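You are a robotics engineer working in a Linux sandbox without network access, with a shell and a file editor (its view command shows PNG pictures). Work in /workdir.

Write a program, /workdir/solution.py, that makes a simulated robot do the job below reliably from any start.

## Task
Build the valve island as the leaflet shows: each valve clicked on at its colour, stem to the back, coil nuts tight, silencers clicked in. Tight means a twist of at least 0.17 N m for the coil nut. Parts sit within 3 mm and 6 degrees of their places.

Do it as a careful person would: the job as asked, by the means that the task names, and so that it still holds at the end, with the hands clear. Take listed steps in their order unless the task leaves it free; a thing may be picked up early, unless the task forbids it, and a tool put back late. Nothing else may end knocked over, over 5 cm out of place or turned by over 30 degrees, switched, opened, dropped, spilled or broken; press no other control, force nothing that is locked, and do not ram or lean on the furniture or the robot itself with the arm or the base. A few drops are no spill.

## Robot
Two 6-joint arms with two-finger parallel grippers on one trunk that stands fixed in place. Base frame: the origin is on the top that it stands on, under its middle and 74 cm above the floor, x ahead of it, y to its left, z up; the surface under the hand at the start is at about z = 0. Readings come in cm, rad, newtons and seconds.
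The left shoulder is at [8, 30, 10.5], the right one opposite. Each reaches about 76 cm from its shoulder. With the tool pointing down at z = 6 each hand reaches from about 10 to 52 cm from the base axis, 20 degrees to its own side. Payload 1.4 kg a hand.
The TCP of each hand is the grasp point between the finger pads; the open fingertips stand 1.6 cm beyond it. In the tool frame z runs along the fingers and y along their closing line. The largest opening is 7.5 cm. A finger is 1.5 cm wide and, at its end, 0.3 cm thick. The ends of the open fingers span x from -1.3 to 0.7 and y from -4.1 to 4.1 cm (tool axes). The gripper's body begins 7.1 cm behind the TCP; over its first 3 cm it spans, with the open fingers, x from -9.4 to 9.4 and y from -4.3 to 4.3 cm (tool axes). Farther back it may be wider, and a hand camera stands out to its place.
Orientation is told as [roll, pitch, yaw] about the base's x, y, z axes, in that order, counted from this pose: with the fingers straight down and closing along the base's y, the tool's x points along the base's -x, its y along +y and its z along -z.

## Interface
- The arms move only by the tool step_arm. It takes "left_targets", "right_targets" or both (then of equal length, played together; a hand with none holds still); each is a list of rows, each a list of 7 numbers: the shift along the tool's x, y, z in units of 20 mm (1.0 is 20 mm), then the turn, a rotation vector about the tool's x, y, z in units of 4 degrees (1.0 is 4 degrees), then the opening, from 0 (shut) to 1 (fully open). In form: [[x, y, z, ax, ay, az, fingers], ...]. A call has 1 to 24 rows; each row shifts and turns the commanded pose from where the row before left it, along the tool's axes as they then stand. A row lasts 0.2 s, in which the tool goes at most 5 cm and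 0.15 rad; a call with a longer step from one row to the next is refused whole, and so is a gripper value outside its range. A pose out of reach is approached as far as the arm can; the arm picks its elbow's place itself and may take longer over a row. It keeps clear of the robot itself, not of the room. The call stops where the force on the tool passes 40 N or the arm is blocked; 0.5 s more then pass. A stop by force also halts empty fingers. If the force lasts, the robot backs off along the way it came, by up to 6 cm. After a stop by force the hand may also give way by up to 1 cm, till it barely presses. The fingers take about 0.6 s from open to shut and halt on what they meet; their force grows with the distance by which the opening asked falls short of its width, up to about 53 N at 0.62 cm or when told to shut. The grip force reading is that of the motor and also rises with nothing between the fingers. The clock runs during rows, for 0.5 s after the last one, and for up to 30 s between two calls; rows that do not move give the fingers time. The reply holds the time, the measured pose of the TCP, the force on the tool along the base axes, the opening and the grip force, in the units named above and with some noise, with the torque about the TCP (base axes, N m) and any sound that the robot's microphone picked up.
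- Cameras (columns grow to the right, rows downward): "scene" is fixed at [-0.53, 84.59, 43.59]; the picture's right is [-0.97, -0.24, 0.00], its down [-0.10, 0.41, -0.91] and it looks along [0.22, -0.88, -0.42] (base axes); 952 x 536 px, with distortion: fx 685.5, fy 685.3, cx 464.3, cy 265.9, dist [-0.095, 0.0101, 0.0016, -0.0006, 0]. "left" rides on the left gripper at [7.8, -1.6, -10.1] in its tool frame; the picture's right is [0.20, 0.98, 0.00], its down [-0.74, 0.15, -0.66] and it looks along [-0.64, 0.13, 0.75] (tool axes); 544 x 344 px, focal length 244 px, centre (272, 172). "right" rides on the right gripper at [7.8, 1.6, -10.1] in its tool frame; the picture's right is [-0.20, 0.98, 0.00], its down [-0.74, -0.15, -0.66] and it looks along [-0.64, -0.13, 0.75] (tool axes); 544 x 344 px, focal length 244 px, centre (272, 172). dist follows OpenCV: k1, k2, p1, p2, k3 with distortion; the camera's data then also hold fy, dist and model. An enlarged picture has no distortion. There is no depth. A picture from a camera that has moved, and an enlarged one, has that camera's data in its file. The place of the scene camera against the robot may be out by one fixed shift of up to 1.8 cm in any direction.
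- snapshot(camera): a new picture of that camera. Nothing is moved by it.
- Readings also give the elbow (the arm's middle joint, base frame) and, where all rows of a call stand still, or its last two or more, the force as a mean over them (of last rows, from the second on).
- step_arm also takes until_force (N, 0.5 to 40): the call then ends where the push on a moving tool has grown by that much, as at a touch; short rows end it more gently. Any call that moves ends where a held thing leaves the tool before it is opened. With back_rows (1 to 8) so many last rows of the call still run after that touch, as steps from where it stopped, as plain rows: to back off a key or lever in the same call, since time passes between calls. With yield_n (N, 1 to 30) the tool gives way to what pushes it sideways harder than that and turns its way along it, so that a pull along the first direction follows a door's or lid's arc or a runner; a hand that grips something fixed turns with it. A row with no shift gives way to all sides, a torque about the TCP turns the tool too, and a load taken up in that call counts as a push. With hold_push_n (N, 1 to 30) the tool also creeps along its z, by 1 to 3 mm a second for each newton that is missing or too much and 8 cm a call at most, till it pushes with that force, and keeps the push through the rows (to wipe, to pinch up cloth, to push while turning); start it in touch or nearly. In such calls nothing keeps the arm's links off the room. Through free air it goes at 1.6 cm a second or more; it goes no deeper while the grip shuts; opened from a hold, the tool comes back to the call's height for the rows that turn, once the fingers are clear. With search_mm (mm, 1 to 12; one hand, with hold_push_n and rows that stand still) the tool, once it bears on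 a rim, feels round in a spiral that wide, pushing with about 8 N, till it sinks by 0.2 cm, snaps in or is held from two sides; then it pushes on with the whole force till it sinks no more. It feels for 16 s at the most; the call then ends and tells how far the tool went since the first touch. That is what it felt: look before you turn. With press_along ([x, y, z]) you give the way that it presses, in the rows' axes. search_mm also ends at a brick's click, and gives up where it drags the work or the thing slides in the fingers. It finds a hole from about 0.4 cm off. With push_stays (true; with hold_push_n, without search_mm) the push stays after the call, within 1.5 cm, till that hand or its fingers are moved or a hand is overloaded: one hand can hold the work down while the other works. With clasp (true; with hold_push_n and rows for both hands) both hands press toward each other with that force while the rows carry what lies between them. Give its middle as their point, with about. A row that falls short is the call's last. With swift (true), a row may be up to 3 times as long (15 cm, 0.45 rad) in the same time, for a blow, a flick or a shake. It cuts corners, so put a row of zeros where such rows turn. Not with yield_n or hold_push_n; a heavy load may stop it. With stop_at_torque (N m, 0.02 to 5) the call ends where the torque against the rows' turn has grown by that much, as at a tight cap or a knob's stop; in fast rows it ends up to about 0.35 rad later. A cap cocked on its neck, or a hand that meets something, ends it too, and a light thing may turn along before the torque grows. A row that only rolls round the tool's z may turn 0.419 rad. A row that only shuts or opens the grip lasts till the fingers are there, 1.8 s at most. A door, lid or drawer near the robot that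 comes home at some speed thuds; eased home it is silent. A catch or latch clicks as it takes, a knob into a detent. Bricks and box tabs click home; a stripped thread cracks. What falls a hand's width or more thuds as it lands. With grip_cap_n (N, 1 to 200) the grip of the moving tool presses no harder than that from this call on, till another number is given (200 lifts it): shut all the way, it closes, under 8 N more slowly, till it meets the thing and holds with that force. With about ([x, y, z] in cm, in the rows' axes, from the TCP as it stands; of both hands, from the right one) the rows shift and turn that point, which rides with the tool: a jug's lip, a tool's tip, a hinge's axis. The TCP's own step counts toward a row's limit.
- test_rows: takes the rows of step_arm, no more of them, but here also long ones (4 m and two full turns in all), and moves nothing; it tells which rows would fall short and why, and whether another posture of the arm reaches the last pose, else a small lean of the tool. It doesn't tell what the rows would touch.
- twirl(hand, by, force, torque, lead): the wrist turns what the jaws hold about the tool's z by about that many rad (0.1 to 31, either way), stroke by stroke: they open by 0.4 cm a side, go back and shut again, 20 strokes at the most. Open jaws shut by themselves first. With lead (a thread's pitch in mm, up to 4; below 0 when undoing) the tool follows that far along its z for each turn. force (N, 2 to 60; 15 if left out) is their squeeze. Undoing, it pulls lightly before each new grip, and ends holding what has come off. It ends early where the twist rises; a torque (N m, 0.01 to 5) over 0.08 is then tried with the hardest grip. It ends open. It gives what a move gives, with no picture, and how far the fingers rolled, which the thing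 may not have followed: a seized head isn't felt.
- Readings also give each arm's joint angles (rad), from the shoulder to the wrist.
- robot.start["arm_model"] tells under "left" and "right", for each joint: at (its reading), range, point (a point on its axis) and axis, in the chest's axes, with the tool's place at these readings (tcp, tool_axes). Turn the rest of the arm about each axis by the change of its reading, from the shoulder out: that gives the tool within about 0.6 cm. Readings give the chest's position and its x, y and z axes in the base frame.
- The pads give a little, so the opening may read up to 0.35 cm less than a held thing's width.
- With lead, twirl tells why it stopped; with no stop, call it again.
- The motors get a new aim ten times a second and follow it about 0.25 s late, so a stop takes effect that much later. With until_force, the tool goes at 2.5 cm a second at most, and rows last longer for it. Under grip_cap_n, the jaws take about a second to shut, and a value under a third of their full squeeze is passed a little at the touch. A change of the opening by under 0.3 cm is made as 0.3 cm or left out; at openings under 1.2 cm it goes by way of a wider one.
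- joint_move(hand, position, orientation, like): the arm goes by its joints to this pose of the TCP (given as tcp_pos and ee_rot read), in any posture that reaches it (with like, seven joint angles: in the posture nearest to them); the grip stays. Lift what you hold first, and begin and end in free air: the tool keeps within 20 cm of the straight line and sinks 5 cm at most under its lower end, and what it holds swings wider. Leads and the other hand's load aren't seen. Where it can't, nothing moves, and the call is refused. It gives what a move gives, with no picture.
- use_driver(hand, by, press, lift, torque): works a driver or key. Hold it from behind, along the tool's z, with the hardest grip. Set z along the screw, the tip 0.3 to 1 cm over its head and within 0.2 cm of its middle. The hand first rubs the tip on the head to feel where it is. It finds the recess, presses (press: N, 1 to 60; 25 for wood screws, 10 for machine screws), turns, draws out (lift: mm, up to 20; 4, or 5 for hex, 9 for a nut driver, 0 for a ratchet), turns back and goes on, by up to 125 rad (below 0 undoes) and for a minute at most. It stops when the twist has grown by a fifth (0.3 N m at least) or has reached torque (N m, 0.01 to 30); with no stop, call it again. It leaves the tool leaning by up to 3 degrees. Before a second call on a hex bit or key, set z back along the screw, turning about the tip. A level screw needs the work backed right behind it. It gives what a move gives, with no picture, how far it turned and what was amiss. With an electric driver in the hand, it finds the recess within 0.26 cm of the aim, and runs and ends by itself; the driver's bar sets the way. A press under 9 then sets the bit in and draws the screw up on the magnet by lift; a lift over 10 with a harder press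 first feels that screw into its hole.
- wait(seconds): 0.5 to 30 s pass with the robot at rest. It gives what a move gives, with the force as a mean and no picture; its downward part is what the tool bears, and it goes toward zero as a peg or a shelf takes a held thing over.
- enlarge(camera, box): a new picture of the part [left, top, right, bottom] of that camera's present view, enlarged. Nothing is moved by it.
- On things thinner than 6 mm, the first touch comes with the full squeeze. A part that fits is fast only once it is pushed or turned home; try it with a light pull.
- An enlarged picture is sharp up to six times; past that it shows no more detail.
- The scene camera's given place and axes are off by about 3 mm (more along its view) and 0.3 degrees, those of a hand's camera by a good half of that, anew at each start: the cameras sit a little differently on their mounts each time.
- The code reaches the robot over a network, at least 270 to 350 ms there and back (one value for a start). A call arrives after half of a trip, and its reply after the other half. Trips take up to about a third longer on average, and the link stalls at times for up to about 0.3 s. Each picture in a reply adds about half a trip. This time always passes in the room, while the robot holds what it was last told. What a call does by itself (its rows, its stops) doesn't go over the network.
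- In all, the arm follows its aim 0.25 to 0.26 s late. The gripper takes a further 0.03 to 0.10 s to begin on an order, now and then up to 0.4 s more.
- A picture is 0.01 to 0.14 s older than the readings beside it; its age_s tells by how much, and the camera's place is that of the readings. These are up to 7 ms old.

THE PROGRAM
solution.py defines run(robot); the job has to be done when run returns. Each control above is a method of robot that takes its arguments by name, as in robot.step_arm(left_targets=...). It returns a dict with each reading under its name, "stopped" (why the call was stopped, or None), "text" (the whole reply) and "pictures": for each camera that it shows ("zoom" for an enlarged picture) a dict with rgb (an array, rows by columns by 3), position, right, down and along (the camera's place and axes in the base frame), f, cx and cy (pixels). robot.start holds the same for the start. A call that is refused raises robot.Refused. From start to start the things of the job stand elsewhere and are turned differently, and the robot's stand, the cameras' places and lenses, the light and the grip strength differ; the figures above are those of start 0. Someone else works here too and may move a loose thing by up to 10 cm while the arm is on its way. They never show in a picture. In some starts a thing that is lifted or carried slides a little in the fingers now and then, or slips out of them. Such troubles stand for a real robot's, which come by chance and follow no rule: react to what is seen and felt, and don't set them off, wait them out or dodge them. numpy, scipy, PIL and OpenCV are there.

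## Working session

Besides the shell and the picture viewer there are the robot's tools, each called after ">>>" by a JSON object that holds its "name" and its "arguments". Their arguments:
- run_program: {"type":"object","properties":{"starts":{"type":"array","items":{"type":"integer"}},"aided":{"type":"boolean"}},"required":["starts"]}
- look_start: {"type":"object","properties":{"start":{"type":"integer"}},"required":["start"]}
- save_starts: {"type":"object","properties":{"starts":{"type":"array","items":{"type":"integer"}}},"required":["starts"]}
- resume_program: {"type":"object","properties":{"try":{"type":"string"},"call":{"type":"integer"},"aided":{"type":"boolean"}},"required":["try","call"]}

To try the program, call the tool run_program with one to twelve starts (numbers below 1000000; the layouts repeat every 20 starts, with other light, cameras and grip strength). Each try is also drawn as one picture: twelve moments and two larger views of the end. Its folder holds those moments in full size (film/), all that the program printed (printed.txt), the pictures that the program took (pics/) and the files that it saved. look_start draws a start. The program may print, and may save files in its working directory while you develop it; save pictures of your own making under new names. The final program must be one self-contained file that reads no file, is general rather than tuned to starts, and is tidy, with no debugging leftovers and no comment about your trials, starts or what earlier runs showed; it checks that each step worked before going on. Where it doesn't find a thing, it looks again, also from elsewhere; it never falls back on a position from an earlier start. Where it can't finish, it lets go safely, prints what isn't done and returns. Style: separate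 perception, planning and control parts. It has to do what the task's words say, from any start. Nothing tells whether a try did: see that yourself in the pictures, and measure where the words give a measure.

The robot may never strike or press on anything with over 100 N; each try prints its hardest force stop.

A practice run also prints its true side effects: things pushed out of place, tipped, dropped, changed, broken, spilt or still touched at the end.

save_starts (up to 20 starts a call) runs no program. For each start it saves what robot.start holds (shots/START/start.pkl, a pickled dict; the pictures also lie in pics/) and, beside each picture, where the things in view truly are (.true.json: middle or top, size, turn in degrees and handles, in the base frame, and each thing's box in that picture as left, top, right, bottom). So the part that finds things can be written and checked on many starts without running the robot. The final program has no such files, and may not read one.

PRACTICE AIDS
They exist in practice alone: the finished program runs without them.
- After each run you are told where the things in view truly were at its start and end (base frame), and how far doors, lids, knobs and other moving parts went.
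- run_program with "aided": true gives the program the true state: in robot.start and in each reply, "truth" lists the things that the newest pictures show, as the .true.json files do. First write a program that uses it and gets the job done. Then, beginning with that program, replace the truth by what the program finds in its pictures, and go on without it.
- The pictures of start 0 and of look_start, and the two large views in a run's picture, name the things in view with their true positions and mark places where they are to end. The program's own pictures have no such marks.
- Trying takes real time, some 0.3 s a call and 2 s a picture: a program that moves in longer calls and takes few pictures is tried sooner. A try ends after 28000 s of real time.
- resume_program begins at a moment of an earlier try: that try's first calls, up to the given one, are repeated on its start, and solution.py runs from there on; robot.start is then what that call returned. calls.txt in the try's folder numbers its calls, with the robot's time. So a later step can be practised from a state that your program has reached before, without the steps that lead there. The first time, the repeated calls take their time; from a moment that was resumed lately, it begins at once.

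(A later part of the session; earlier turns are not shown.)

```bash
cd /workdir; cat src/h_control.py src/i_skills.py
```

```text
# ======================================================================================
# Control: moving an arm whose joints are soft and have friction
# ======================================================================================


class Trouble(Exception):
    """A step did not go as planned."""


class Friction:
    """How far each joint's aim leads it at rest: a bias, plus a band in the direction that it last moved."""

    BANDS = np.array([0.005, 0.016, 0.017, 0.018, 0.011, 0.013])

    def __init__(self):
        self.state = np.c_[np.zeros(6), self.BANDS]
        self.covariance = np.array([np.diag([0.3 * b, 0.3 * b]) ** 2 for b in self.BANDS])

    def lead(self, sides):
        return self.state[:, 0] + sides * self.state[:, 1]

    def side(self, lead):
        return np.clip((lead - self.state[:, 0]) / self.state[:, 1], -1, 1)

    def learn(self, lead, sides, sliding, travel):
        for j, band in enumerate(self.BANDS):
            change = min(travel, 0.5) + 0.01
            P = self.covariance[j] + change * np.diag([0.4 * band, 0.2 * band]) ** 2
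            row = np.array([1, sides[j]])
            miss = lead[j] - row @ self.state[j]
            if abs(sides[j]) == 1 and (sliding[j] or miss * sides[j] > 0):
                gain = P @ row / (row @ P @ row + 0.0007 ** 2)
                self.state[j] += gain * miss
                P = P - np.outer(gain, row @ P)
            self.state[j, 1] = np.clip(self.state[j, 1], 0.4 * band, 2 * band)
            self.covariance[j] = P


class Arm:
    """One arm. Postures are readings of the joints; poses are true poses, as far as they are known."""

    def __init__(self, robot, hand, calibration):
        self.robot, self.hand, self.calibration = robot, hand, calibration
        self.chain, self.friction = calibration.chains[hand], Friction()
        self.opening, self.clicked, self.in_step = FULL_OPENING, False, True
        self.aim, self.trim = read_pose(robot.start, hand), np.eye(4)
        self._read(robot.start)

    def _read(self, reply):
        self.reply = reply
        self.q = self.chain.backward(read_pose(reply, self.hand))
        self.width, self.twist = reply[self.hand + "_width"], reply[self.hand + "_torque"][2]
        self.clicked = self.clicked or "snap" in reply["text"] or "click" in reply["text"]

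    @property
    def pose(self):
        return self.trim @ self.calibration.tool(self.hand, self.q)

    def posture(self, T):
        return self.calibration.leaning_posture(self.hand, inverse(self.trim) @ T)

    def trim_by(self, shot):
        """Takes the tool's pose from a shot, for as long as the hand stays near."""
        self.trim = shot.tool @ inverse(self.calibration.tool(self.hand, shot.q))

    def _rows(self, aims):
        """The rows that lead from the commanded pose through others."""
        steps = [to_step(inverse(before) @ after) for before, after in zip([self.aim, *aims], aims)]
        return {self.hand + "_targets": [
            [*(step[:3] / 2).tolist(), *(step[3:] / (4 * DEG)).tolist(), self.opening / FULL_OPENING] for step in steps]}

    def _play(self, aims, **options):
        """Plays commanded poses, one row each."""
        for first in range(0, len(aims), 24):
            part = aims[first:first + 24]
            reply = self.robot.step_arm(**self._rows(part), **options)
            self._read(reply)
            self.aim = part[-1]
            if reply["stopped"] or "out of reach" in reply["text"]:
                self.aim, self.in_step = self.chain.forward(self.q), False
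                if "would meet" in reply["text"]:
                    self.chain.barred.append(self.q)
                raise Trouble("the %s arm was stopped: %s" % (self.hand, reply["stopped"] or "out of reach"))

    def _test(self, aims):
        """Asks the robot whether commanded poses keep clear of itself, and notes the first that does not."""
        aims = aims[::-1][::len(aims) // 24 + 1][::-1]
        short = re.search(r"row (\d+): the arm would meet", self.robot.test_rows(**self._rows(aims))["text"])
        if short:
            self.chain.barred.append(self.chain.backward(aims[int(short[1]) - 1]))
            raise Trouble("the %s arm would meet the robot" % self.hand)

    def get_in_step(self):
        """Makes the commanded pose known again, after a stop has changed it. The hand must be in free air."""
        if not self.in_step:
            position, orientation = self.reply[self.hand + "_tcp_pos"], self.reply[self.hand + "_ee_rot"]
            aim = read_pose(self.reply, self.hand)
            try:
                self._read(self.robot.joint_move(hand=self.hand, position=position, orientation=orientation))
            except self.robot.Refused:
                return
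            self.aim, self.in_step = aim, True

    def _aims(self, postures):
        """Commanded poses for joint aims, with no step longer than a row may be."""
        aims = [self.aim]
        for T in self.chain.forward(np.clip(postures, self.chain.limits[:, 0] + 0.003, self.chain.limits[:, 1] - 0.003)):
            distance, angle = separation(aims[-1], T)
            count = int(max(distance / 4.6, angle / 0.14)) + 1
            aims += [between(aims[-1], T, k / count) for k in range(1, count + 1)]
        return aims[1:]

    def follow(self, path, speed, rest=0, free=True, test=False):
        """Goes through postures at a speed in cm a row, with the aims leading by the joints' friction.

        Rest is a number of still rows at the end; free tells that the hand touches nothing; test has the way tried first.
        """
        start, lead = self.q, self.chain.backward(self.aim) - self.q
        path = eased(self.chain, np.vstack([start, path]), speed)
        sides, anchor, aims = 0.7 * self.friction.side(lead), start, []
        for q in path:
            moving = np.abs(q - anchor) > 0.0006
            sides, anchor = np.where(moving, np.sign(q - anchor), sides), np.where(moving, q, anchor)
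            aims.append(q + self.friction.lead(sides))
        aims = self._aims(np.array(aims))
        if test:
            self._test(aims)
        self._play(aims + aims[-1:] * rest)
        if free and self.in_step:
            travel = np.abs(np.diff(np.vstack([start, path]), axis=0)).sum(0)
            sliding = ((self.q - start) * sides > 0.001) | (travel > 0.1)
            self.friction.learn(self.chain.backward(self.aim) - self.q, sides, sliding, travel.max())

    def line(self, T, speed=1.5, **options):
        """Goes straight to a pose."""
        start = self.pose
        self.follow(self.posture([between(start, T, s) for s in np.linspace(0, 1, 7)[1:]]), speed, **options)

    def settle(self, T, within, tries, vertical=0.3):
        """Works the tool to a pose that is near, in pulses that just overcome the joints' friction.

        A miss in height counts by the share that vertical gives.
        """
        for _ in range(tries):
            start, error, way = self.q, self.posture(T) - self.q, T[:3, 3] - self.pose[:3, 3]
            if np.linalg.norm(way * (1, 1, vertical)) < within and np.abs(error[3:]).max() < 0.012:
                return
            slope = self.chain.slope(start, np.zeros(3))
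            error[3:] *= np.abs(error[3:]) > 0.008
            error[:3] = np.linalg.solve(slope[:3].T, way - error[3:] @ slope[3:])
            error[:3] *= np.abs(error[:3]) * np.linalg.norm(slope[:3], axis=1) > 0.02
            sides = np.sign(error)
            pulse = start + 0.7 * error + self.friction.lead(sides)
            self._play(self._aims(np.array([pulse] * 3 + [start + error + self.friction.lead(0)])))
            self.friction.learn(pulse - self.q, sides, (self.q - start) * sides > 0.001, 0.03)

    def press(self, T, force, point, rows=4):
        """Aims at a pose, and beyond it so far that a point of the tool presses with a force."""
        q = self.posture(T)
        push = self.chain.wind_up(q, force, point)
        aim = q + push + self.friction.lead(np.clip(push / 0.005, -1, 1))
        aims = self._aims(np.linspace(self.chain.backward(self.aim), aim, rows + 1)[1:])
        self._play(aims + aims[-1:])

    def relax(self):
        """Lets the joints' aims rest where the joints are."""
        aims = np.linspace(self.chain.backward(self.aim), self.q + self.friction.lead(0), 4)[1:]
        self._play(self._aims(aims))

    def fingers(self, opening, force=None):
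        self.opening = float(np.clip(opening, 0, FULL_OPENING))
        options = {} if force is None else {"grip_cap_n": force}
        self._play([self.aim] * 2, **options)


def eased(chain, path, speed):
    """Postures along a path, one a row, that start and end gently."""
    share = np.linspace(0, len(path) - 1, 8 * len(path))
    fine = np.array([np.interp(share, np.arange(len(path)), column) for column in path.T]).T
    steps = np.maximum(np.linalg.norm(np.diff(chain.forward(fine)[:, :3, 3], axis=0), axis=1),
                       25 * np.linalg.norm(np.diff(fine, axis=0), axis=1))
    along = np.r_[0, np.cumsum(steps + 1e-9)]
    count = int(along[-1] / speed) + min(4, 1 + int(2 * along[-1] / speed))
    pace = np.minimum(np.minimum(np.arange(count) + 1.5, count - np.arange(count)), 4)
    marks = np.cumsum(pace) / pace.sum() * along[-1]
    return np.array([np.interp(marks, along, column) for column in fine.T]).T


# ======================================================================================
# Control: looking, travelling, taking and setting down
# ======================================================================================

SURVEY = np.array([[0.5, -0.3, 1.9, 1.4, 2.3, -1.8], [0.5, 0, 1.7, 1.3, 1.1, 1.8], [0.2, 0, 1.7, 1.3, 0.9, 1.6],
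                   [0, -0.3, 1.9, 1.4, 1.2, 1.3], [-0.5, 0, 1.5, 1.3, 1.3, 1.3], [-0.6, -0.1, 1.7, 1.4, 1.1, 1.8]])
RISEN = np.array([0, 0, 1.55, 1.35, 1.57, 0])
TRAVEL_SPEED, SHUT, EMPTY = 3.5, 0.4, 0.7
FIRM_GRIP, SOFT_GRIP = 200, 14


class Worker:
    """The two arms with their cameras. One arm works at a time; the other is parked."""

    def __init__(self, robot):
        self.robot, self.calibration = robot, Calibration(robot.start)
        self.scene, self.random = Scene(self.calibration), np.random.default_rng(0)
        self.arms = {hand: Arm(robot, hand, self.calibration) for hand in HANDS}
        self.lenses = {hand: lens_of(robot.start["pictures"][hand]) for hand in HANDS}
        self.arm, self.balance, self.held = self.arms[HANDS[0]], {}, None

    def room(self, without=None):
        return Room(self.scene, self.arm.hand, {hand: arm.q for hand, arm in self.arms.items()}, without)

    def shoot(self, points=None):
        """Takes a picture; if points are given, one that is enlarged round them."""
        hand = self.arm.hand
        if points is None:
            picture = self.robot.snapshot(camera=hand)["pictures"][hand]
        else:
            box = zoom_box(self.lenses[hand], moved(inverse(self.calibration.camera(hand, self.arm.q)), points))
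            picture = self.robot.enlarge(camera=hand, box=box)["pictures"]["zoom"]
        shot = Shot(picture, hand, self.arm.width, self.calibration, self.balance.get(hand))
        if points is None:
            self.balance[hand] = shot.view.balance
        keep(shot, picture)  #dev
        return shot

    def use(self, hand):
        if hand != self.arm.hand:
            self.park()
            self.arm = self.arms[hand]

    def park(self):
        if np.abs(self.arm.q - PARKED).max() > 0.1:
            self.travel(PARKED)

    def travel(self, q, opening=None):
        """Takes the arm to a posture by a free route."""
        arm = self.arm
        load = None if self.held is None else moved(self.held.grip, self.held.kind.shape.skin)
        arm.get_in_step()
        arm.trim = np.eye(4)
        path = self.room().route(arm.q, q, max(arm.width, opening or 0), load)
        if path is None:
            raise Trouble("no free route")
        if opening is not None:
            arm.opening = opening
        arm.follow(path, TRAVEL_SPEED, rest=1, test=True)

    def hover(self, hand, tool, rise, opening=None):
        """Takes a hand to a height above a tool pose."""
        self.use(hand)
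        self.travel(self.calibration.leaning_posture(hand, shifted(tool, rise * Z)), opening)

    def rise(self, height):
        self.arm.line(shifted(self.arm.pose, height * Z), 1.0, rest=1, free=False)

    def look_at(self, points, distance, normals=None):
        """Takes a picture of points from the best viewpoint of either hand. Returns None if there is none."""
        views = []
        for hand, arm in self.arms.items():
            room = Room(self.scene, hand, dict.fromkeys(HANDS, PARKED))
            views.append((*room.viewpoint(arm.q, points, distance, self.random, normals), hand))
        _, q, hand = max(views, key=lambda view: view[0])
        if q is None:
            return None
        self.use(hand)
        self.travel(q, SHUT)
        shot = self.shoot()
        self.scene.sight_manifold(shot)
        return shot

    def _tour(self, postures, via):
        """Takes a picture in each posture; the arm comes and goes by way of another, and ends parked."""
        self.arm.opening = SHUT
        self.arm.get_in_step()
        self.arm.follow(via[None], TRAVEL_SPEED)
        for q in postures:
            self.arm.follow(q[None], TRAVEL_SPEED, rest=1)
            yield self.shoot()
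        self.arm.follow(np.array([via, PARKED]), TRAVEL_SPEED)

    def survey(self, jitter=0.0):
        """Looks over the table with both hands, calibrates them on the manifold and finds the parts."""
        scene, shots = self.scene, {}
        for hand, self.arm in self.arms.items():
            shots[hand] = list(self._tour(SURVEY + jitter * self.random.uniform(-1, 1, SURVEY.shape), RISEN))
        found = [hand for hand in HANDS if scene.find_manifold(shots[hand])]
        if not found:
            raise Trouble("the manifold was not found")
        for shot in sum((shots[hand] for hand in found), []):
            if shot.sighted is None:
                scene.sight_manifold(shot)
        for hand in sorted(HANDS, key=found.count):
            self.arm = self.arms[hand]
            for shot in self._tour(manifold_views(scene, hand), READY):
                shots[hand].append(shot)
                if hand in found:
                    scene.sight_manifold(shot)
                elif scene.find_manifold([shot]):
                    found.append(hand)
        shots = sum((shots[hand] for hand in found), [])
        log("survey", found, [s.sighted is not None for s in shots])  #dev
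        scene.search(shots, [GASKET])
        scene.find_rack(shots)
        for _ in range(2):
            scene.search(shots)
        scene.carve(shots)

    def find(self, kind):
        """Looks for a part that is missing, from ever new places."""
        scene, missing, shots = self.scene, self.scene.missing(kind), []
        near, fallen = scene.last_seen.pop(kind, (None, False))
        for place in search_places(scene, near):
            shot = self.look_at(place + CROSS * (7, 7, 0), 25)
            if shot is not None:
                shots = [shot] + shots[:2]
                scene.search(shots, [kind], near, fallen)
                log("find", kind.name, place, missing, scene.missing(kind))  #dev
                if scene.missing(kind) < missing:
                    scene.carve(shots)
                    return
        scene.last_seen[kind] = (near, True)
        raise Trouble("a %s was not found" % kind.name)

    def look_round(self, parts):
        """Looks again at parts and at the room round them, from two places each."""
        for part in parts:
            shots = [self.look_at(part.middle + CROSS * (4, 4, 0), 20, np.array([unit(Z + way)])) for way in (
                self.random.uniform(-1, 1, 3) * (1, 1, 0) * np.array([[1], [-1]]))]
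            self.scene.search(list(filter(None, shots)))
            self.scene.carve(filter(None, shots))
            self.locate(part)

    def read_label(self, coil):
        """Looks at the sides of a coil until it is plain which of them has the label."""
        for _ in range(6):
            if coil.label_known:
                return
            sides = coil.pose @ spins(4)[coil.label >= min(-1.5, coil.label.max() - 1.2)]
            shot = self.look_at((sides @ (-1.41, 0, COIL_HEIGHT / 2, 1))[:, :3], 15, -sides[:, :3, 0])
            if shot is not None:
                self.locate(coil)
            log("label", coil.label, math.degrees(math.atan2(coil.pose[1, 0], coil.pose[0, 0])) - 90, truth_of(coil))  #dev
        if not coil.label_known:
            raise Trouble("the label of a coil was not found")

    def locate(self, part):
        """Finds the pose of a part that lies under the hand."""
        shape = part.kind.shape
        shot = self.shoot(moved(part.pose, shape.middle + (shape.reach + 1.5) * CROSS))
        others = self.scene.surroundings(shot, part)
        fit = fit_part(shot, shape, part.pose, resting_doubt(part.pose, 0.4, 6 * DEG), others)
        show(shot, fit, part.kind.name)  #dev
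        if fit.quality < GOOD_PART:
            log("locate failed %.2f %.2f" % (fit.quality, fit.share), part.middle, truth_of(part))  #dev
            self.scene.forget(part, part.middle, part.mishaps > 0)
            raise Trouble("the %s is not where it was" % part.kind.name)
        part.pose, part.quality = fit.pose, fit.quality
        if part.kind is COIL:
            part.weigh_label(shot, others)

    def _opening(self, part, tool, width):
        """The widest opening for which there is room round a grasp."""
        room, q = self.room(part), self.calibration.posture(self.arm.hand, tool)[None]
        openings = np.minimum(width + np.array([2.0, 1.5, 1.1, LEAST_GAP]), FULL_OPENING)
        return next((opening for opening in openings if room.around(q, opening)[0, 0] > 0.35), openings[-1])

    def take(self, move):
        """Goes over a part, makes sure of where it is, grips it and lifts it."""
        self.use(move.hand)
        arm, part = self.arm, move.part
        rise, grasp = rise_over(part.kind, part.pose), inverse(part.pose) @ move.tool
        self.hover(move.hand, move.tool, rise, self._opening(part, move.tool, move.width))
        self.locate(part)
        tool = nearest_tool(part.kind, part.pose, inverse(grasp), move.tool)
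        log("take", part.kind.name, move.hand, "shift", (tool - move.tool)[:3, 3], "tilt %d" % math.degrees(math.acos(-tool[2, 2])), "open %.1f" % arm.opening, "q %.2f" % part.quality, truth_of(part), "->", move.place.y)  #dev
        if separation(tool, move.tool)[0] > 0.8 or separation(tool, move.tool)[1] > 12 * DEG:
            raise Trouble("the %s has moved" % part.kind.name)
        arm.line(shifted(tool, rise * Z))
        arm.line(tool, 1.0, rest=1, test=True)
        arm.settle(tool, 0.15, tries=3)
        miss = (arm.pose - tool)[:3, 3]
        arm.fingers(0, SOFT_GRIP if part.kind is GASKET else FIRM_GRIP)
        log("  at grasp", miss, "width", arm.width, move.width, arm.reply[arm.hand + "_grasp_force"])  #dev
        if abs(arm.width - move.width + 0.1) > 0.4:
            part.mishaps += 1
            raise Trouble("the %s was not gripped well" % part.kind.name)
        part.grip, self.held = inverse(grasp), part
        self.rise(rise)
        self.see_grip()

    def see_grip(self, shot=None):
        """Measures how the held part sits in the fingers."""
        part = self.held
        if self.arm.width < EMPTY:
            raise Trouble("the %s has slipped out" % part.kind.name)
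        shot = shot or self.shoot(moved(self.arm.pose @ part.grip, part.kind.shape.middle + 1.3 * part.kind.shape.reach * CROSS))
        part.grip = self.scene.fit_held(shot, part)

    def release(self, pose, rise):
        """Lets go of the held part, which then lies at a pose, and rises."""
        arm, part = self.arm, self.held
        opening = min(self._opening(part, arm.pose, arm.width), arm.width + 1.5)
        part.pose, part.grip, self.held = pose, None, None
        arm.relax()
        arm.fingers(opening)
        self.rise(rise)

    def set_down(self, move):
        self.hover(move.hand, move.put, move.place.rise)
        self.see_grip()
        tool = nearest_tool(self.held.kind, move.place.pose, self.held.grip, move.put)
        self.arm.line(shifted(tool, -0.15 * Z), 0.8, rest=1, free=False)
        self.release(move.place.pose, move.place.rise)

    def lay_down(self):
        """Gets rid of the held part without dropping it."""
        move = plan_lay_down(self.scene, self.held, self.arm.hand, self.arm.pose, self.random)
        if move is None:
            raise Trouble("there is no room to lay the %s down" % self.held.kind.name)
        self.set_down(move)
        self.scene.forget(move.part, move.part.middle, True)

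    def recover(self):
        """After trouble: notes a part that has slipped out, frees empty fingers and gets into free air."""
        arm, part = self.arm, self.held
        if part is not None:
            arm.fingers(0)
            if arm.width < EMPTY:
                self.held = None
                self.scene.forget(part, moved(arm.pose @ part.grip, part.kind.body), True)
        elif arm.opening < SHUT:
            arm.fingers(arm.width + 1.2)
        if self.room().clearance(arm.q, arm.width)[0] < ROUTE_CLEARANCE:
            self._back_off()
        arm.get_in_step()

    def _back_off(self):
        """Rises into free air; also to a side, if the robot itself is in the way."""
        for aside in (0 * X, X, -X, Y, -Y):
            with contextlib.suppress(Trouble):
                self.arm.line(shifted(self.arm.pose, 4 * Z + 2.5 * aside), 1.0, rest=1, free=False, test=True)
                return
```

```bash
cd /workdir; cat src/j_fitting.py src/k_job.py
```

```text
# ======================================================================================
# Control: mounting parts on the manifold, and tightening the nuts
# ======================================================================================

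NUDGES = 0.15 * np.array([0 * X, 0 * X, X, -X, Y, -Y])
SEAT_SHIFT, SEAT_TURN, COIL_TURN = 0.22, 4 * DEG, 4.5 * DEG
PLACE_SHIFT, PLACE_TURN = 0.3, 6 * DEG
STRADDLE, WIDE_OF_COIL, WIDE_OF_NUT = 1.8, 4.4, 5.2
RUNNING_GRIP, TURNING_SPEED = 25, 3.4
THREAD_PITCH, FREE_TURNS, MOST_TURNS, SLACK_STEPS = 0.1, 5.3, 10, 40


class TwistGauge:
    """Tells from the wrist's torque, less what it reads while the nut runs free, whether the nut seats and is tight."""

    SEATING, TIGHT = 0.13, 0.32

    def __init__(self):
        self.idle, self.firm, self.patience = [0.1], [0.0, 0.0], 0

    def note(self, reading):
        twist = reading - np.median(self.idle)
        if self.seating:
            self.firm.append(twist)
        elif twist < self.SEATING:
            self.idle.append(reading)
        self.patience = 8 if twist > self.SEATING else max(0, self.patience - 1)

    @property
    def seating(self):
        return self.patience > 0

    @property
    def tight(self):
        return np.mean(sorted(self.firm)[-2:]) > self.TIGHT


class Fitter(Worker):
    """A worker that also mounts parts."""

    def __init__(self, robot):
        super().__init__(robot)
        self.gauges = collections.defaultdict(TwistGauge)

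    def _sighted_shot(self, points):
        """A picture in which the manifold has been sighted, if possible one enlarged round points; or None."""
        for zoom in (points, None):
            shot = self.shoot(zoom)
            if self.scene.sight_manifold(shot):
                return shot
        return None

    def see_island(self, seat, more=()):
        """Measures the hand against the manifold, from a picture round a seat."""
        shot = self._sighted_shot(np.vstack([moved(seat, CROSS * (4, 7, 3)), *more]))
        if shot is None:
            raise Trouble("the manifold was not seen")
        self.arm.trim_by(shot)
        return shot

    def _see_held_at(self, y):
        part = self.held
        self.see_grip(self.see_island(seat_pose(self.scene, part.kind, y), moved(self.arm.pose @ part.grip, part.kind.shape.corners)))

    def _goal(self, y, above, nudge=0):
        """The tool's pose that has the held part over its seat."""
        kind = self.held.kind
        return shifted(nearest_tool(kind, seat_pose(self.scene, kind, y, above), self.held.grip, self.arm.pose), nudge)

    def _height(self, y):
        """How far the held part is above its seat."""
        return (self.arm.pose @ self.held.grip - seat_pose(self.scene, self.held.kind, y))[2, 3]

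    def _click(self, tool, point, most):
        """Presses ever harder at a point of the tool. Tells whether a click was heard."""
        for force in np.arange(10, most + 1, 3):
            self.arm.press(tool, -force * Z, point)
            log("   push", force, (self.arm.pose - tool)[:3, 3], self.arm.reply[self.arm.hand + "_ft_force"], self.arm.clicked)  #dev
            if self.arm.clicked or (self.arm.pose - tool)[2, 3] < -0.3:
                break
        return self.arm.clicked

    def _lower(self, y, nudge):
        """Lines the held part up with its pins, stem or hole, and lowers it with a light push."""
        arm, entry = self.arm, self.held.kind.seat.entry
        self._see_held_at(y)
        arm.line(self._goal(y, entry + 0.35, nudge), 0.8, rest=1)
        arm.settle(self._goal(y, entry + 0.35, nudge), 0.06, tries=3)
        self._see_held_at(y)
        log("  over", err(self, arm, seat_pose(self.scene, self.held.kind, y)), truth_of(self.held, arm.pose @ self.held.grip))  #dev
        arm.settle(self._goal(y, entry + 0.35, nudge), 0.06, tries=4)
        arm.line(self._goal(y, entry - 0.5, nudge), 0.3, free=False)
        arm.press(self._goal(y, entry - 0.5), -4 * Z, self.held.grip[:3, 3])
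        log("  entered", err(self, arm, seat_pose(self.scene, self.held.kind, y)), arm.reply[arm.hand + "_ft_force"])  #dev

    def _drive(self, y):
        """Takes a lowered part as far home as its grip can. Tells whether it is on its guides."""
        arm, part, kind = self.arm, self.held, self.held.kind
        if self._height(y) > kind.seat.entry - 0.1:
            return False
        if kind is NUT:
            return self._start_thread(y)
        if kind.seat.push:
            if self._click(self._goal(y, 0), part.grip[:3, 3], 22):
                return True
            self._see_held_at(y)
        if self._height(y) > kind.seat.entry - 0.25:
            return False
        if kind is COIL:
            arm.line(self._goal(y, 0), 0.5, free=False)
            arm.press(self._goal(y, 0), -3 * Z, part.grip[:3, 3])
        return True

    def mount(self, move):
        """Puts the held part on its seat, and checks that it is home; a nut is only started on its thread."""
        arm, part, y, kind = self.arm, self.held, move.place.y, self.held.kind
        self.hover(arm.hand, plan_nut_entry(self.scene, move) if kind is NUT else move.put, move.place.rise)
        arm.clicked = False
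        for nudge in NUDGES:
            self._lower(y, nudge)
            if self._drive(y):
                break
            arm.relax()
            self.rise(1)
        else:
            raise Trouble("the %s does not go on" % kind.name)
        self.release(seat_pose(self.scene, kind, y), rise_over(kind, np.eye(4)) + 0.5)
        if kind is NUT:
            part.seat = y
        else:
            self.secure(part, y, arm.clicked or not kind.seat.push)

    def secure(self, part, y, home=True):
        """Looks whether a part sits on its seat, presses it down if it stands proud, and notes how it is left."""
        part.seat = None
        for _ in range(3):
            off = self.inspect(part, y)
            if off is None:
                self.scene.forget(part, part.middle, True)
                raise Trouble("the %s is not on its seat" % part.kind.name)
            if np.abs(off[:2]).max() > 0.4 or abs(off[5]) > SEAT_TURN:
                break
            if home and off[2] < SEAT_SHIFT and np.abs(off[3:]).max() < SEAT_TURN:
                part.seat, part.pose = y, seat_pose(self.scene, part.kind, y)
                return
            self.press_down(part, y)
            home = True
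        part.mishaps += 1
        raise Trouble("the %s does not sit well" % part.kind.name)

    def inspect(self, part, y):
        """A part's small step from its seat, seen from where the hand is or else from elsewhere; None if it is not there."""
        seat, off, best = seat_pose(self.scene, part.kind, y), None, FAIR_PART
        for attempt in range(3):
            if attempt:
                self.look_at(moved(seat, part.kind.shape.solids[0].corners), 17)
            shot = self._sighted_shot(moved(seat, CROSS * (4, 7, 4)))
            fit = shot and self.scene.fit_seated(shot, part, y)
            if fit and fit.quality > best:
                off, best = self.scene.off_seat(shot, part, y, fit), fit.quality
            if best > GOOD_PART:
                break
        return off

    def review(self):
        """Looks at every part that shows on the island, and more closely at any that seems amiss. Returns the faults."""
        def in_place(off):
            return off is not None and np.linalg.norm(off[:3]) < PLACE_SHIFT and np.linalg.norm(off[3:]) < PLACE_TURN

        scene = self.scene
        doubtful = [part for part in scene.parts if part.mounted and part.kind is not GASKET]
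        shot = self.look_at(moved(scene.manifold, [(-1.5, y, z) for y in PORTS + STATIONS for z in (5, 9)]), 22, -X[None])
        for part in list(doubtful) if shot and shot.sighted is not None else ():
            fit = scene.fit_seated(shot, part, part.seat)
            if fit.quality > GOOD_PART and in_place(scene.off_seat(shot, part, part.seat, fit)):
                doubtful.remove(part)
        return ["a %s does not seem to be in its place" % part.kind.name
                for part in doubtful if not in_place(self.inspect(part, part.seat))]

    def _come_down(self, part, y, tip, opening, yaw_step, above):
        """Brings the fingertips to some way above a height on a part at its seat. Returns the tool's pose for that height."""
        hand, tool = plan_upright(self.scene, part, y, tip, opening, yaw_step)
        if hand is None:
            raise Trouble("the %s cannot be reached on its seat" % part.kind.name)
        grasp = inverse(seat_pose(self.scene, part.kind, y)) @ tool
        self.hover(hand, tool, rise_over(part.kind, np.eye(4)), opening)
        self.see_island(seat_pose(self.scene, part.kind, y))
        tool = seat_pose(self.scene, part.kind, y) @ grasp
        self.arm.line(shifted(tool, above * Z), 1.0, rest=1)
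        self.arm.settle(shifted(tool, above * Z), 0.1, tries=3)
        return tool

    def press_down(self, part, y):
        """Presses on the top of a part with the fingertips."""
        kind = part.kind
        top, proud = kind.shape.solids[0].corners[:, 2].max(), part.pose[2, 3] - kind.seat.z
        tool = self._come_down(part, y, top, *((SHUT, 30 * DEG) if kind.round else (STRADDLE, HALF)), proud + 0.5)
        arm = self.arm
        arm.line(tool, 0.3, free=False)
        if kind.seat.push:
            arm.clicked = False
            self._click(tool, FINGER_TIP * Z, kind.seat.push)
        else:
            arm.press(tool, -5 * Z, FINGER_TIP * Z)
        arm.relax()
        self.rise(rise_over(kind, np.eye(4)))

    def square_up(self, coil, error):
        """Turns back a coil that has crept round its stem by an angle."""
        tool = self._come_down(coil, coil.seat, 1.6, WIDE_OF_COIL, QUARTER, 0)
        arm = self.arm
        arm.fingers(0, FIRM_GRIP)
        arm.line(tool @ turned(0.3 * error * Z), 0.5, rest=1, free=False)
        arm.relax()
        arm.fingers(WIDE_OF_COIL)
        self.rise(rise_over(COIL, np.eye(4)))

    def _start_thread(self, y):
        """Gives the held nut a first stroke, leaning on it lightly. Tells whether it then sits on its stem."""
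        arm, nut = self.arm, self.held
        tools = plan_first_stroke(self.scene, arm.hand, y, self._goal(y, self._height(y)))
        arm.relax()
        arm.fingers(0, RUNNING_GRIP)
        arm.follow(arm.posture(frame(-0.25 * Z) @ tools), TURNING_SPEED, free=False)
        self._see_held_at(y)
        off = (inverse(seat_pose(self.scene, NUT, y)) @ arm.pose @ nut.grip)[:3, 3]
        log("  started", len(tools), off, truth_of(nut, arm.pose @ nut.grip))  #dev
        if np.linalg.norm(off[:2]) < 0.3 and off[2] < NUT.seat.entry - 0.1:
            nut.turns = len(tools) * STROKE_STEP / FULL
            return True
        arm.follow(arm.posture(tools[::-1]), TURNING_SPEED, free=False)
        return False

    def _round_nut(self, nut, yaws, lift=0.0):
        """Tool poses for a grip on a nut, at the height to which it has come down."""
        return upright_tools(seat_pose(self.scene, NUT, nut.seat, max(0, nut.proud - 0.1)), NUT_GRIP + lift, yaws)

    def _turn(self, nut, yaws, lift, **options):
        self.arm.follow(self.arm.posture(self._round_nut(nut, yaws, lift)), TURNING_SPEED, **options)

    def _grip_nut(self, nut, yaw, force):
        self.arm.settle(self._round_nut(nut, [yaw])[0], 0.2, tries=4, vertical=0.8)
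        self.arm.fingers(0, force)
        if abs(self.arm.width - 2.25) > 0.35:
            raise Trouble("the nut was not gripped well")

    def _stroke(self, nut, yaws):
        """Grips the nut and turns it clockwise: lightly while it runs, and in small firm steps once it seats.

        Returns the yaws that were passed.
        """
        arm, gauge, done = self.arm, self.gauges[nut], 1
        self._grip_nut(nut, yaws[0], FIRM_GRIP if gauge.seating else RUNNING_GRIP)
        while done < len(yaws) and not gauge.tight:
            seating = gauge.seating
            step = yaws[done:][:1 if seating else 12 if nut.turns > FREE_TURNS else 46]
            self._turn(nut, step, -0.05, free=False)
            turns = len(step) * STROKE_STEP / FULL
            done, nut.turns, nut.proud = done + len(step), nut.turns + turns, nut.proud - turns * THREAD_PITCH
            gauge.note(arm.twist)
            log("   twist %.2f" % arm.twist, gauge.seating, "%.2f" % nut.turns, "lead %.3f" % (arm.chain.backward(arm.aim) - arm.q)[5], arm.width, moved(inverse(seat_pose(self.scene, NUT, nut.seat)) @ arm.pose, FINGER_TIP * Z))  #dev
            if gauge.seating != seating:
                arm.fingers(0, FIRM_GRIP if gauge.seating else RUNNING_GRIP)
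        if gauge.seating:
            arm.relax()
        arm.fingers(WIDE_OF_NUT)
        return yaws[:done]

    def _measure_nut(self, nut):
        off = self.inspect(nut, nut.seat)
        if off is None or np.abs(off[:2]).max() > 0.5:
            self.scene.forget(nut, nut.middle, True)
            raise Trouble("a coil nut is not on its stem")
        nut.proud = max(0, off[2])
        nut.pose = seat_pose(self.scene, NUT, nut.seat, nut.proud)

    def _straddle(self, nut, end):
        """Brings open fingers round a nut, at one end of the longest stroke. Returns the stroke's yaws."""
        strokes = {hand: plan_stroke(self.scene, hand, nut.seat) for hand in HANDS}
        hand = max(HANDS, key=lambda hand: len(strokes[hand]) + 20 * (hand == self.arm.hand))
        if len(strokes[hand]) < 8:
            raise Trouble("no hand can turn a coil nut")
        yaw = [strokes[hand][end]]
        self.hover(hand, self._round_nut(nut, yaw)[0], 2.5, WIDE_OF_NUT)
        self.see_island(seat_pose(self.scene, NUT, nut.seat))
        self.arm.line(self._round_nut(nut, yaw, 0.1)[0], 0.8, rest=1)
        return strokes[hand]

    def _run_down(self, nut):
        """Turns a nut stroke by stroke until its twist is well over what is asked."""
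        yaws, limit = self._straddle(nut, 0), nut.turns + MOST_TURNS
        while True:
            passed = self._stroke(nut, yaws)
            if self.gauges[nut].tight or nut.turns > limit:
                break
            self._turn(nut, passed[::-1], 0.1, rest=1)
        self.rise(2.5)
        log("tighten", self.arm.hand, len(yaws), self.gauges[nut].tight, np.array(self.gauges[nut].firm), nut.turns)  #dev

    def _slacken(self, nut):
        """Undoes a nut just enough to free its coil."""
        yaws = self._straddle(nut, -1)[::-1][:SLACK_STEPS]
        self._grip_nut(nut, yaws[0], FIRM_GRIP)
        del self.gauges[nut]
        self._turn(nut, yaws[1:], 0, rest=1, free=False)
        nut.turns -= len(yaws) * STROKE_STEP / FULL
        self.arm.relax()
        self.arm.fingers(WIDE_OF_NUT)
        self.rise(2.5)

    def tighten(self, nut):
        """Tightens a nut, and checks that it is down and that its coil has stayed square."""
        self._measure_nut(nut)
        if not self.gauges[nut].tight:
            self._run_down(nut)
            self._measure_nut(nut)
        if nut.proud > SEAT_SHIFT or not self.gauges[nut].tight:
            del self.gauges[nut]
            raise Trouble("a coil nut is not tight")
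        coil = next(part for part in self.scene.parts if part.kind is COIL and part.seat == nut.seat)
        off = self.inspect(coil, coil.seat)
        if off is not None and abs(off[5]) > COIL_TURN and coil.mishaps < 2:
            coil.mishaps += 1
            self._slacken(nut)
            self.square_up(coil, off[5])
            raise Trouble("a coil has turned on its stem")
        nut.tight = True


# ======================================================================================
# The job
# ======================================================================================

PATIENCE = 8


class Job:
    """Takes the leaflet's steps in their order, and tries each again after trouble."""

    def __init__(self, robot):
        self.robot, self.fitter = robot, Fitter(robot)
        self.scene, self.attempt = self.fitter.scene, 0

    def steps(self):
        """Each kind of part with the seats that it goes on."""
        valves = [(VALVES[colour], (y,)) for colour, y in zip(self.scene.colours, STATIONS)]
        return [(GASKET, STATIONS), *valves, (COIL, STATIONS), (NUT, STATIONS), (SILENCER, PORTS)]

    def open_seats(self, kind, seats):
        return [y for y in seats if not any(p.kind is kind and p.seat == y and p.tight for p in self.scene.parts)]

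    def undone(self):
        """What is left to do, in words."""
        if self.scene.colours is None:
            return ["everything"]
        return ["%d x %s" % (len(left), kind.name) for kind, seats in self.steps() if (left := self.open_seats(kind, seats))]

    def persist(self, action, *arguments):
        """Does something, and after trouble recovers and does it again."""
        for self.attempt in range(PATIENCE):
            try:
                if self.attempt:
                    self.fitter.recover()
                return action(*arguments)
            except (Trouble, self.robot.Refused) as trouble:
                log("TROUBLE", trouble)  #dev
                reason = str(trouble)
        raise Trouble(reason)

    def survey(self):
        self.fitter.survey(0.15 if self.attempt else 0.0)

    def next_move(self, kind, goals):
        """Has a hand take a part, unless one is held, and tells where that part goes."""
        fitter, scene = self.fitter, self.scene
        move = None
        if fitter.held is None:
            if not scene.loose(kind) or kind in scene.last_seen:
                fitter.find(kind)
            for coil in scene.loose(kind) if kind is COIL else ():
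                fitter.read_label(coil)
            move = plan_move(scene, scene.loose(kind), goals, fitter.random, np.clip(self.attempt - 1, 0, 3))
            if move is None:
                fitter.look_round(scene.loose(kind))
                raise Trouble("no %s can be gripped" % kind.name)
            fitter.take(move)
            move = adapted(scene, move)
        move = move or plan_held(scene, fitter.held, fitter.arm.hand, fitter.arm.width, goals, fitter.random)
        if move is None:
            fitter.lay_down()
            raise Trouble("the %s cannot be mounted from its grip" % kind.name)
        return move

    def install(self, kind, seats):
        """Gets one more part of a kind onto one of the seats, by way of the table if it must be gripped anew."""
        fitter, parts = self.fitter, self.scene.parts
        for _ in range(6):
            started = [p for p in parts if p.kind is kind and p.mounted and not p.tight]
            if started:
                return fitter.tighten(started[0])
            move = self.next_move(kind, [seat_of(self.scene, kind, y) for y in seats])
            if not move.place.final:
                fitter.set_down(move)
                continue
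            fitter.mount(move)
            if move.part.tight:
                return None
        raise Trouble("the %s cannot be brought to its seat" % kind.name)

    def build(self):
        """Builds the island. Returns the faults that a last look at it shows."""
        self.persist(self.survey)
        save_state(self.fitter, "survey")  #dev
        for kind, seats in self.steps():
            while left := self.open_seats(kind, seats):
                self.persist(self.install, kind, left)
                save_state(self.fitter, "p%d" % sum(p.mounted for p in self.scene.parts))  #dev
        return self.persist(self.fitter.review)

    def withdraw(self):
        """Lays down what is held, and takes the hands clear."""
        if self.fitter.held is not None:
            self.fitter.recover()
        if self.fitter.held is not None:
            self.fitter.lay_down()
        self.fitter.park()


def run(robot):
    job = Job(robot)
    try:
        faults = job.build()
    except Trouble as trouble:
        faults = [str(trouble)]
    try:
        job.persist(job.withdraw)
    except Trouble as trouble:
        faults.append("the hands are not clear: %s" % trouble)
    faults += ["not mounted: " + left for left in job.undone()]
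    print("Not done: " + "; ".join(faults) if faults else "The valve island is built.")
```

```bash
cd /workdir/dev; cat logp.py st.py t4.py sub.py sum.sh rb.sh e8.py; cat layouts.txt; ls ../runs | tail -15
```

```text
import builtins,pickle,time,os
np.set_printoptions(precision=2,suppress=True,linewidth=170)
_LOG=open('log.txt','w');_T0=time.time();DEV=dict(n=0,truth=[],robot=None,calls=0,time=0)
def log(*a): builtins.print('[%d c%d p%d]'%(DEV['time'],DEV['calls'],DEV['n']),*a,file=_LOG,flush=True)
DUMP=True
_init=Scene.__init__
def _spy_init(self,*a): _init(self,*a);DEV['scene']=self
Scene.__init__=_spy_init
class Spy:
    def __init__(s,r): s._r=r;s.start=r.start;s.Refused=r.Refused;DEV['robot']=s
    def __getattr__(s,n):
        f=getattr(s._r,n)
        def g(**k):
            DEV['calls']+=1;r=f(**k);DEV['time']=r.get('time_s',DEV['time'])
            if r.get('pictures'): DEV['truth']=r.get('truth') or []
            if r.get('stopped'): log('   STOPPED',n,r['stopped'])
            for l in r['text'].split('\n'):
                if n=="twirl" and not l.startswith(("left_","right_","chest","time")) or "heard" in l.lower() or 'click' in l or 'thud' in l or ('reach' in l and 'every row' not in l): log('   TEXT',l[:200])
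            return r
        return g
def keep(shot,picture):
    DEV['n']+=1;shot.n=DEV['n'];shot.fits=[];shot.truth=DEV['truth'];shot.picture=picture
_NAMES={'black gasket':'gasket','solenoid coil':'coil'}
def truth_of(part,pose=None):
    c=moved(part.pose if pose is None else pose,part.kind.shape.middle)
    o=[o for o in DEV['truth'] if _NAMES.get(o['name'],o['name'])==part.kind.name]
    if not o: return ''
    o=min(o,key=lambda o:np.linalg.norm(c-o['centre']))
    return 'TRUTH %s yaw %s tilt %s err %s'%(o['centre'],o['yaw'],o['tilt'],c-o['centre'])
def show(shot,fit,name='manifold'):
    if not hasattr(shot,'n'): return
    if DUMP: pickle.dump(dict(n=shot.n,pic={**shot.picture,'rgb':cv2.imencode('.png',shot.picture['rgb'])[1]},balance=shot.view.balance,camera=shot.camera,tool=shot.tool,width=shot.width,name=name,pose=fit.pose,q=fit.quality,
        colours=DEV['scene'].colours,manifold=DEV['scene'].manifold,parts=[(p.kind.name,p.pose if p.grip is None else shot.tool@p.grip) for p in DEV['scene'].parts]),open('fits.pkl','ab'))
    view=shot.view;shot.fits.append(fit)
    im=np.clip(view.rgb*view.balance,0,255).astype(np.uint8)[:,:,::-1].copy()
    for f in shot.fits:
        e=f.edges
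        if e is None: continue
        px=view.project(moved(inverse(e.camera)@f.pose,e.points));w=e.nearest(e.linearised(f.pose)[0],1.5)[1]
        for p,k in zip(px,w): cv2.circle(im,(int((p[0]-.5)*16),int((p[1]-.5)*16)),12,(0,255,0) if k>.4 else (255,0,255),-1,cv2.LINE_AA,4)
    cv2.imwrite('f%03d.jpg'%shot.n,im[::-1,::-1],[1,90])
def save_state(w,name):
    sc=w.scene
    pickle.dump(dict(calls=DEV['calls'],n=DEV['n'],cal=w.calibration.__dict__|{'chains':{h:c.__dict__ for h,c in w.calibration.chains.items()}},hand=w.arm.hand,last=[(k.name,v) for k,v in sc.last_seen.items()],colours=sc.colours,rack=sc.rack,unseen=np.packbits(sc.clutter.unseen),balance=w.balance,
        parts=[p.__dict__|{'kind':p.kind.name} for p in sc.parts],arms={h:{k:v for k,v in a.__dict__.items() if k in('opening','in_step','aim','q','width')}|{'fr':a.friction.__dict__} for h,a in w.arms.items()},
        lens={h:{k:v for k,v in w.lenses[h].items()} for h in HANDS}),open('state_%s.pkl'%name,'wb'))
    log('STATE',name)
def load_state(w,data):
    c=pickle.loads(data);sc=w.scene
    for h,d in c['cal'].pop('chains').items(): w.calibration.chains[h].__dict__.update(d)
    w.calibration.__dict__.update(c['cal']);sc.colours=c['colours'];sc.manifold_shape=manifold_shape(sc.colours);sc.rack=c['rack']
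    sc.clutter.unseen=np.unpackbits(c['unseen'])[:sc.clutter.unseen.size].reshape(sc.clutter.unseen.shape)>0;w.balance=c['balance'];w.lenses=c['lens']
    K={k.name:k for k in NEEDED}
    for d in c['parts']:
        p=Part(K[d['kind']],None,0);m=d.pop('mounted',False);p.__dict__.update(d);p.seat=min(STATIONS,key=lambda y:abs(y-(inverse(sc.manifold)@p.pose)[1,3])) if m else p.seat;p.kind=K[d['kind']];sc.parts.append(p)
        if p.grip is not None: w.held=p
    for h,d in c['arms'].items(): w.arms[h].friction.__dict__.update(d.pop('fr'));w.arms[h].__dict__.update(d)
    w.arm=w.arms[c.get('hand',max(HANDS,key=lambda h:np.abs(w.arms[h].q-PARKED).max()))];sc.last_seen={K[k]:v for k,v in c.get('last',[])}
    DEV['calls']=c['calls'];DEV['n']=c['n']
def resumed(robot,path):
    import copy
    data=STATE_DATA
    w=Fitter.__new__(Fitter);w.robot=robot=Spy(robot);cal=w.calibration=Calibration.__new__(Calibration);cal.chains={h:Chain.__new__(Chain) for h in HANDS}
    w.scene=Scene(cal);w.random=np.random.default_rng(0);w.held=None;w.arms={};w.gauges=collections.defaultdict(TwistGauge)
    for h in HANDS:
        a=w.arms[h]=Arm.__new__(Arm);a.robot=robot;a.hand=h;a.calibration=cal;a.chain=cal.chains[h];a.friction=Friction();a.clicked=False;a.trim=np.eye(4);a.reply=robot.start;a.twist=0
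    load_state(w,data);return w
def err(w,arm,seat):
    P=arm.pose@w.held.grip;T=nearest_tool(w.held.kind,seat,w.held.grip,arm.pose)@w.held.grip
    return to_step(inverse(T)@P)*(1,1,1,57,57,57)*([1]*6 if T[0,0]>0 else [-1,-1,1,-1,-1,1])

_run=run
_Job_init=Job.__init__
def _job_init(self,robot):
    if 'STATE_DATA' in globals():
        self.fitter=resumed(robot._r,'');self.robot=self.fitter.robot;self.scene=self.fitter.scene;self.attempt=0
        self.survey=lambda:None
        if 'prepare' in globals(): prepare(self)
    else: _Job_init(self,robot)
Job.__init__=_job_init
def run(robot):
    _run(Spy(robot))
    log('END','real %d s'%(time.time()-_T0),'cpu %d'%time.process_time())
from lib import *
_l=open('/workdir/dev/logp.py').read()
DEV={}
exec(_l[_l.index('def load_state'):_l.index('def err(')].replace('Spy(robot)','robot'))
class R: start=None
def state(run,name):
    global STATE_DATA
    d=glob.glob('/workdir/runs/%s'%run)[0];STATE_DATA=open('%s/state_%s.pkl'%(d,name),'rb').read()
    w=resumed(R(),'')
    for p in w.scene.parts:
        if p.mounted: p.pose=seat_pose(w.scene,p.kind,p.seat)
    return w
def fits(run):
    out=[];f=open('/workdir/runs/%s/fits.pkl'%run,'rb')
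    while True:
        try: out.append(pickle.load(f))
        except EOFError: return out
from lib import *
def load(run):
    f=open(run+'/fits.pkl','rb');o=[]
    while True:
        try: o.append(pickle.load(f))
        except EOFError: return o
class S(Shot):
    def __init__(s,d):
        pic=dict(d['pic']);pic['rgb']=cv2.imdecode(pic['rgb'],1);s.view=View(pic,d['balance']);s._c=d['camera'];s._t=d['tool'];s.width=d['width']
    camera=property(lambda s:s._c);tool=property(lambda s:s._t)
KN={k.name:k for k in NEEDED}
def others(d,s):
    o=[(KN[n].shape,p) for n,p in d['parts'] if not(n==d['name'] and np.linalg.norm(moved(p,KN[n].body)-moved(d['pose'],KN[n].body))<1.6)]
    return s.hand_bodies()+o+[(manifold_shape(d['colours']),d['manifold']),(TABLE,np.eye(4))]
if __name__=='__main__':
  for r,n in((6,111),(8,100),(8,103),(8,110),(11,112)):
    d=[d for d in load('../runs/031_start%d'%r) if d['n']==n][-1];s=S(d)
    c=Colours(s.view.sample(s.pixels(moved(d['pose'],[(0,0,5),(0,0,4)]))[None]));print(r,n,c.hue,c.value,c.chroma)
def sub(p,a,b):
    p='/workdir/src/'+p;s=open(p).read();assert s.count(a)>=1,(p,a);open(p,'w').write(s.replace(a,b))
def span(p,a,z,b):
    """replace from marker a up to (not including) marker z"""
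    p='/workdir/src/'+p;s=open(p).read();i=s.index(a);j=len(s) if z is None else s.index(z,i+1);open(p,'w').write(s[:i]+b+s[j:])
#!/bin/bash
# sum.sh run : troubles of each start
for d in /workdir/runs/$1*; do echo "== $(basename $d): $(tail -1 $d/printed.txt | cut -c1-200) | $(grep END $d/log.txt | cut -c1-60)"; grep -E "TROUBLE|STOPPED|thud|TEXT.*reach" $d/log.txt | grep -v "every row" | cut -c1-170 | head -${2:-12}; done
#!/bin/bash
# rb.sh run state extra.py : build a resuming program
cd /workdir;d=$(ls -d runs/$1*|head -1)
python - $d/state_$2.pkl <<'P' > /tmp/state.py
import sys,zlib,base64,pickle
b=open(sys.argv[1],'rb').read();print('import zlib,base64\nSTATE_DATA=zlib.decompress(base64.b64decode(%r))'%base64.b64encode(zlib.compress(b)));print(sys.argv[1],'call',pickle.loads(b)['calls'],file=sys.stderr)
P
dev/build.sh dev/logp.py /tmp/state.py dev/$3
def prepare(job):
    sc=job.scene
    for p in sc.parts:
        if p.mounted: p.pose=seat_pose(sc,p.kind,p.seat)
035_start11
036_start11
037_start0
037_start10
037_start12
037_start13
037_start14
037_start15
037_start16
037_start17
037_start18
037_start19
037_start21
037_start25
038_start25cat: layouts.txt: No such file or directory
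```

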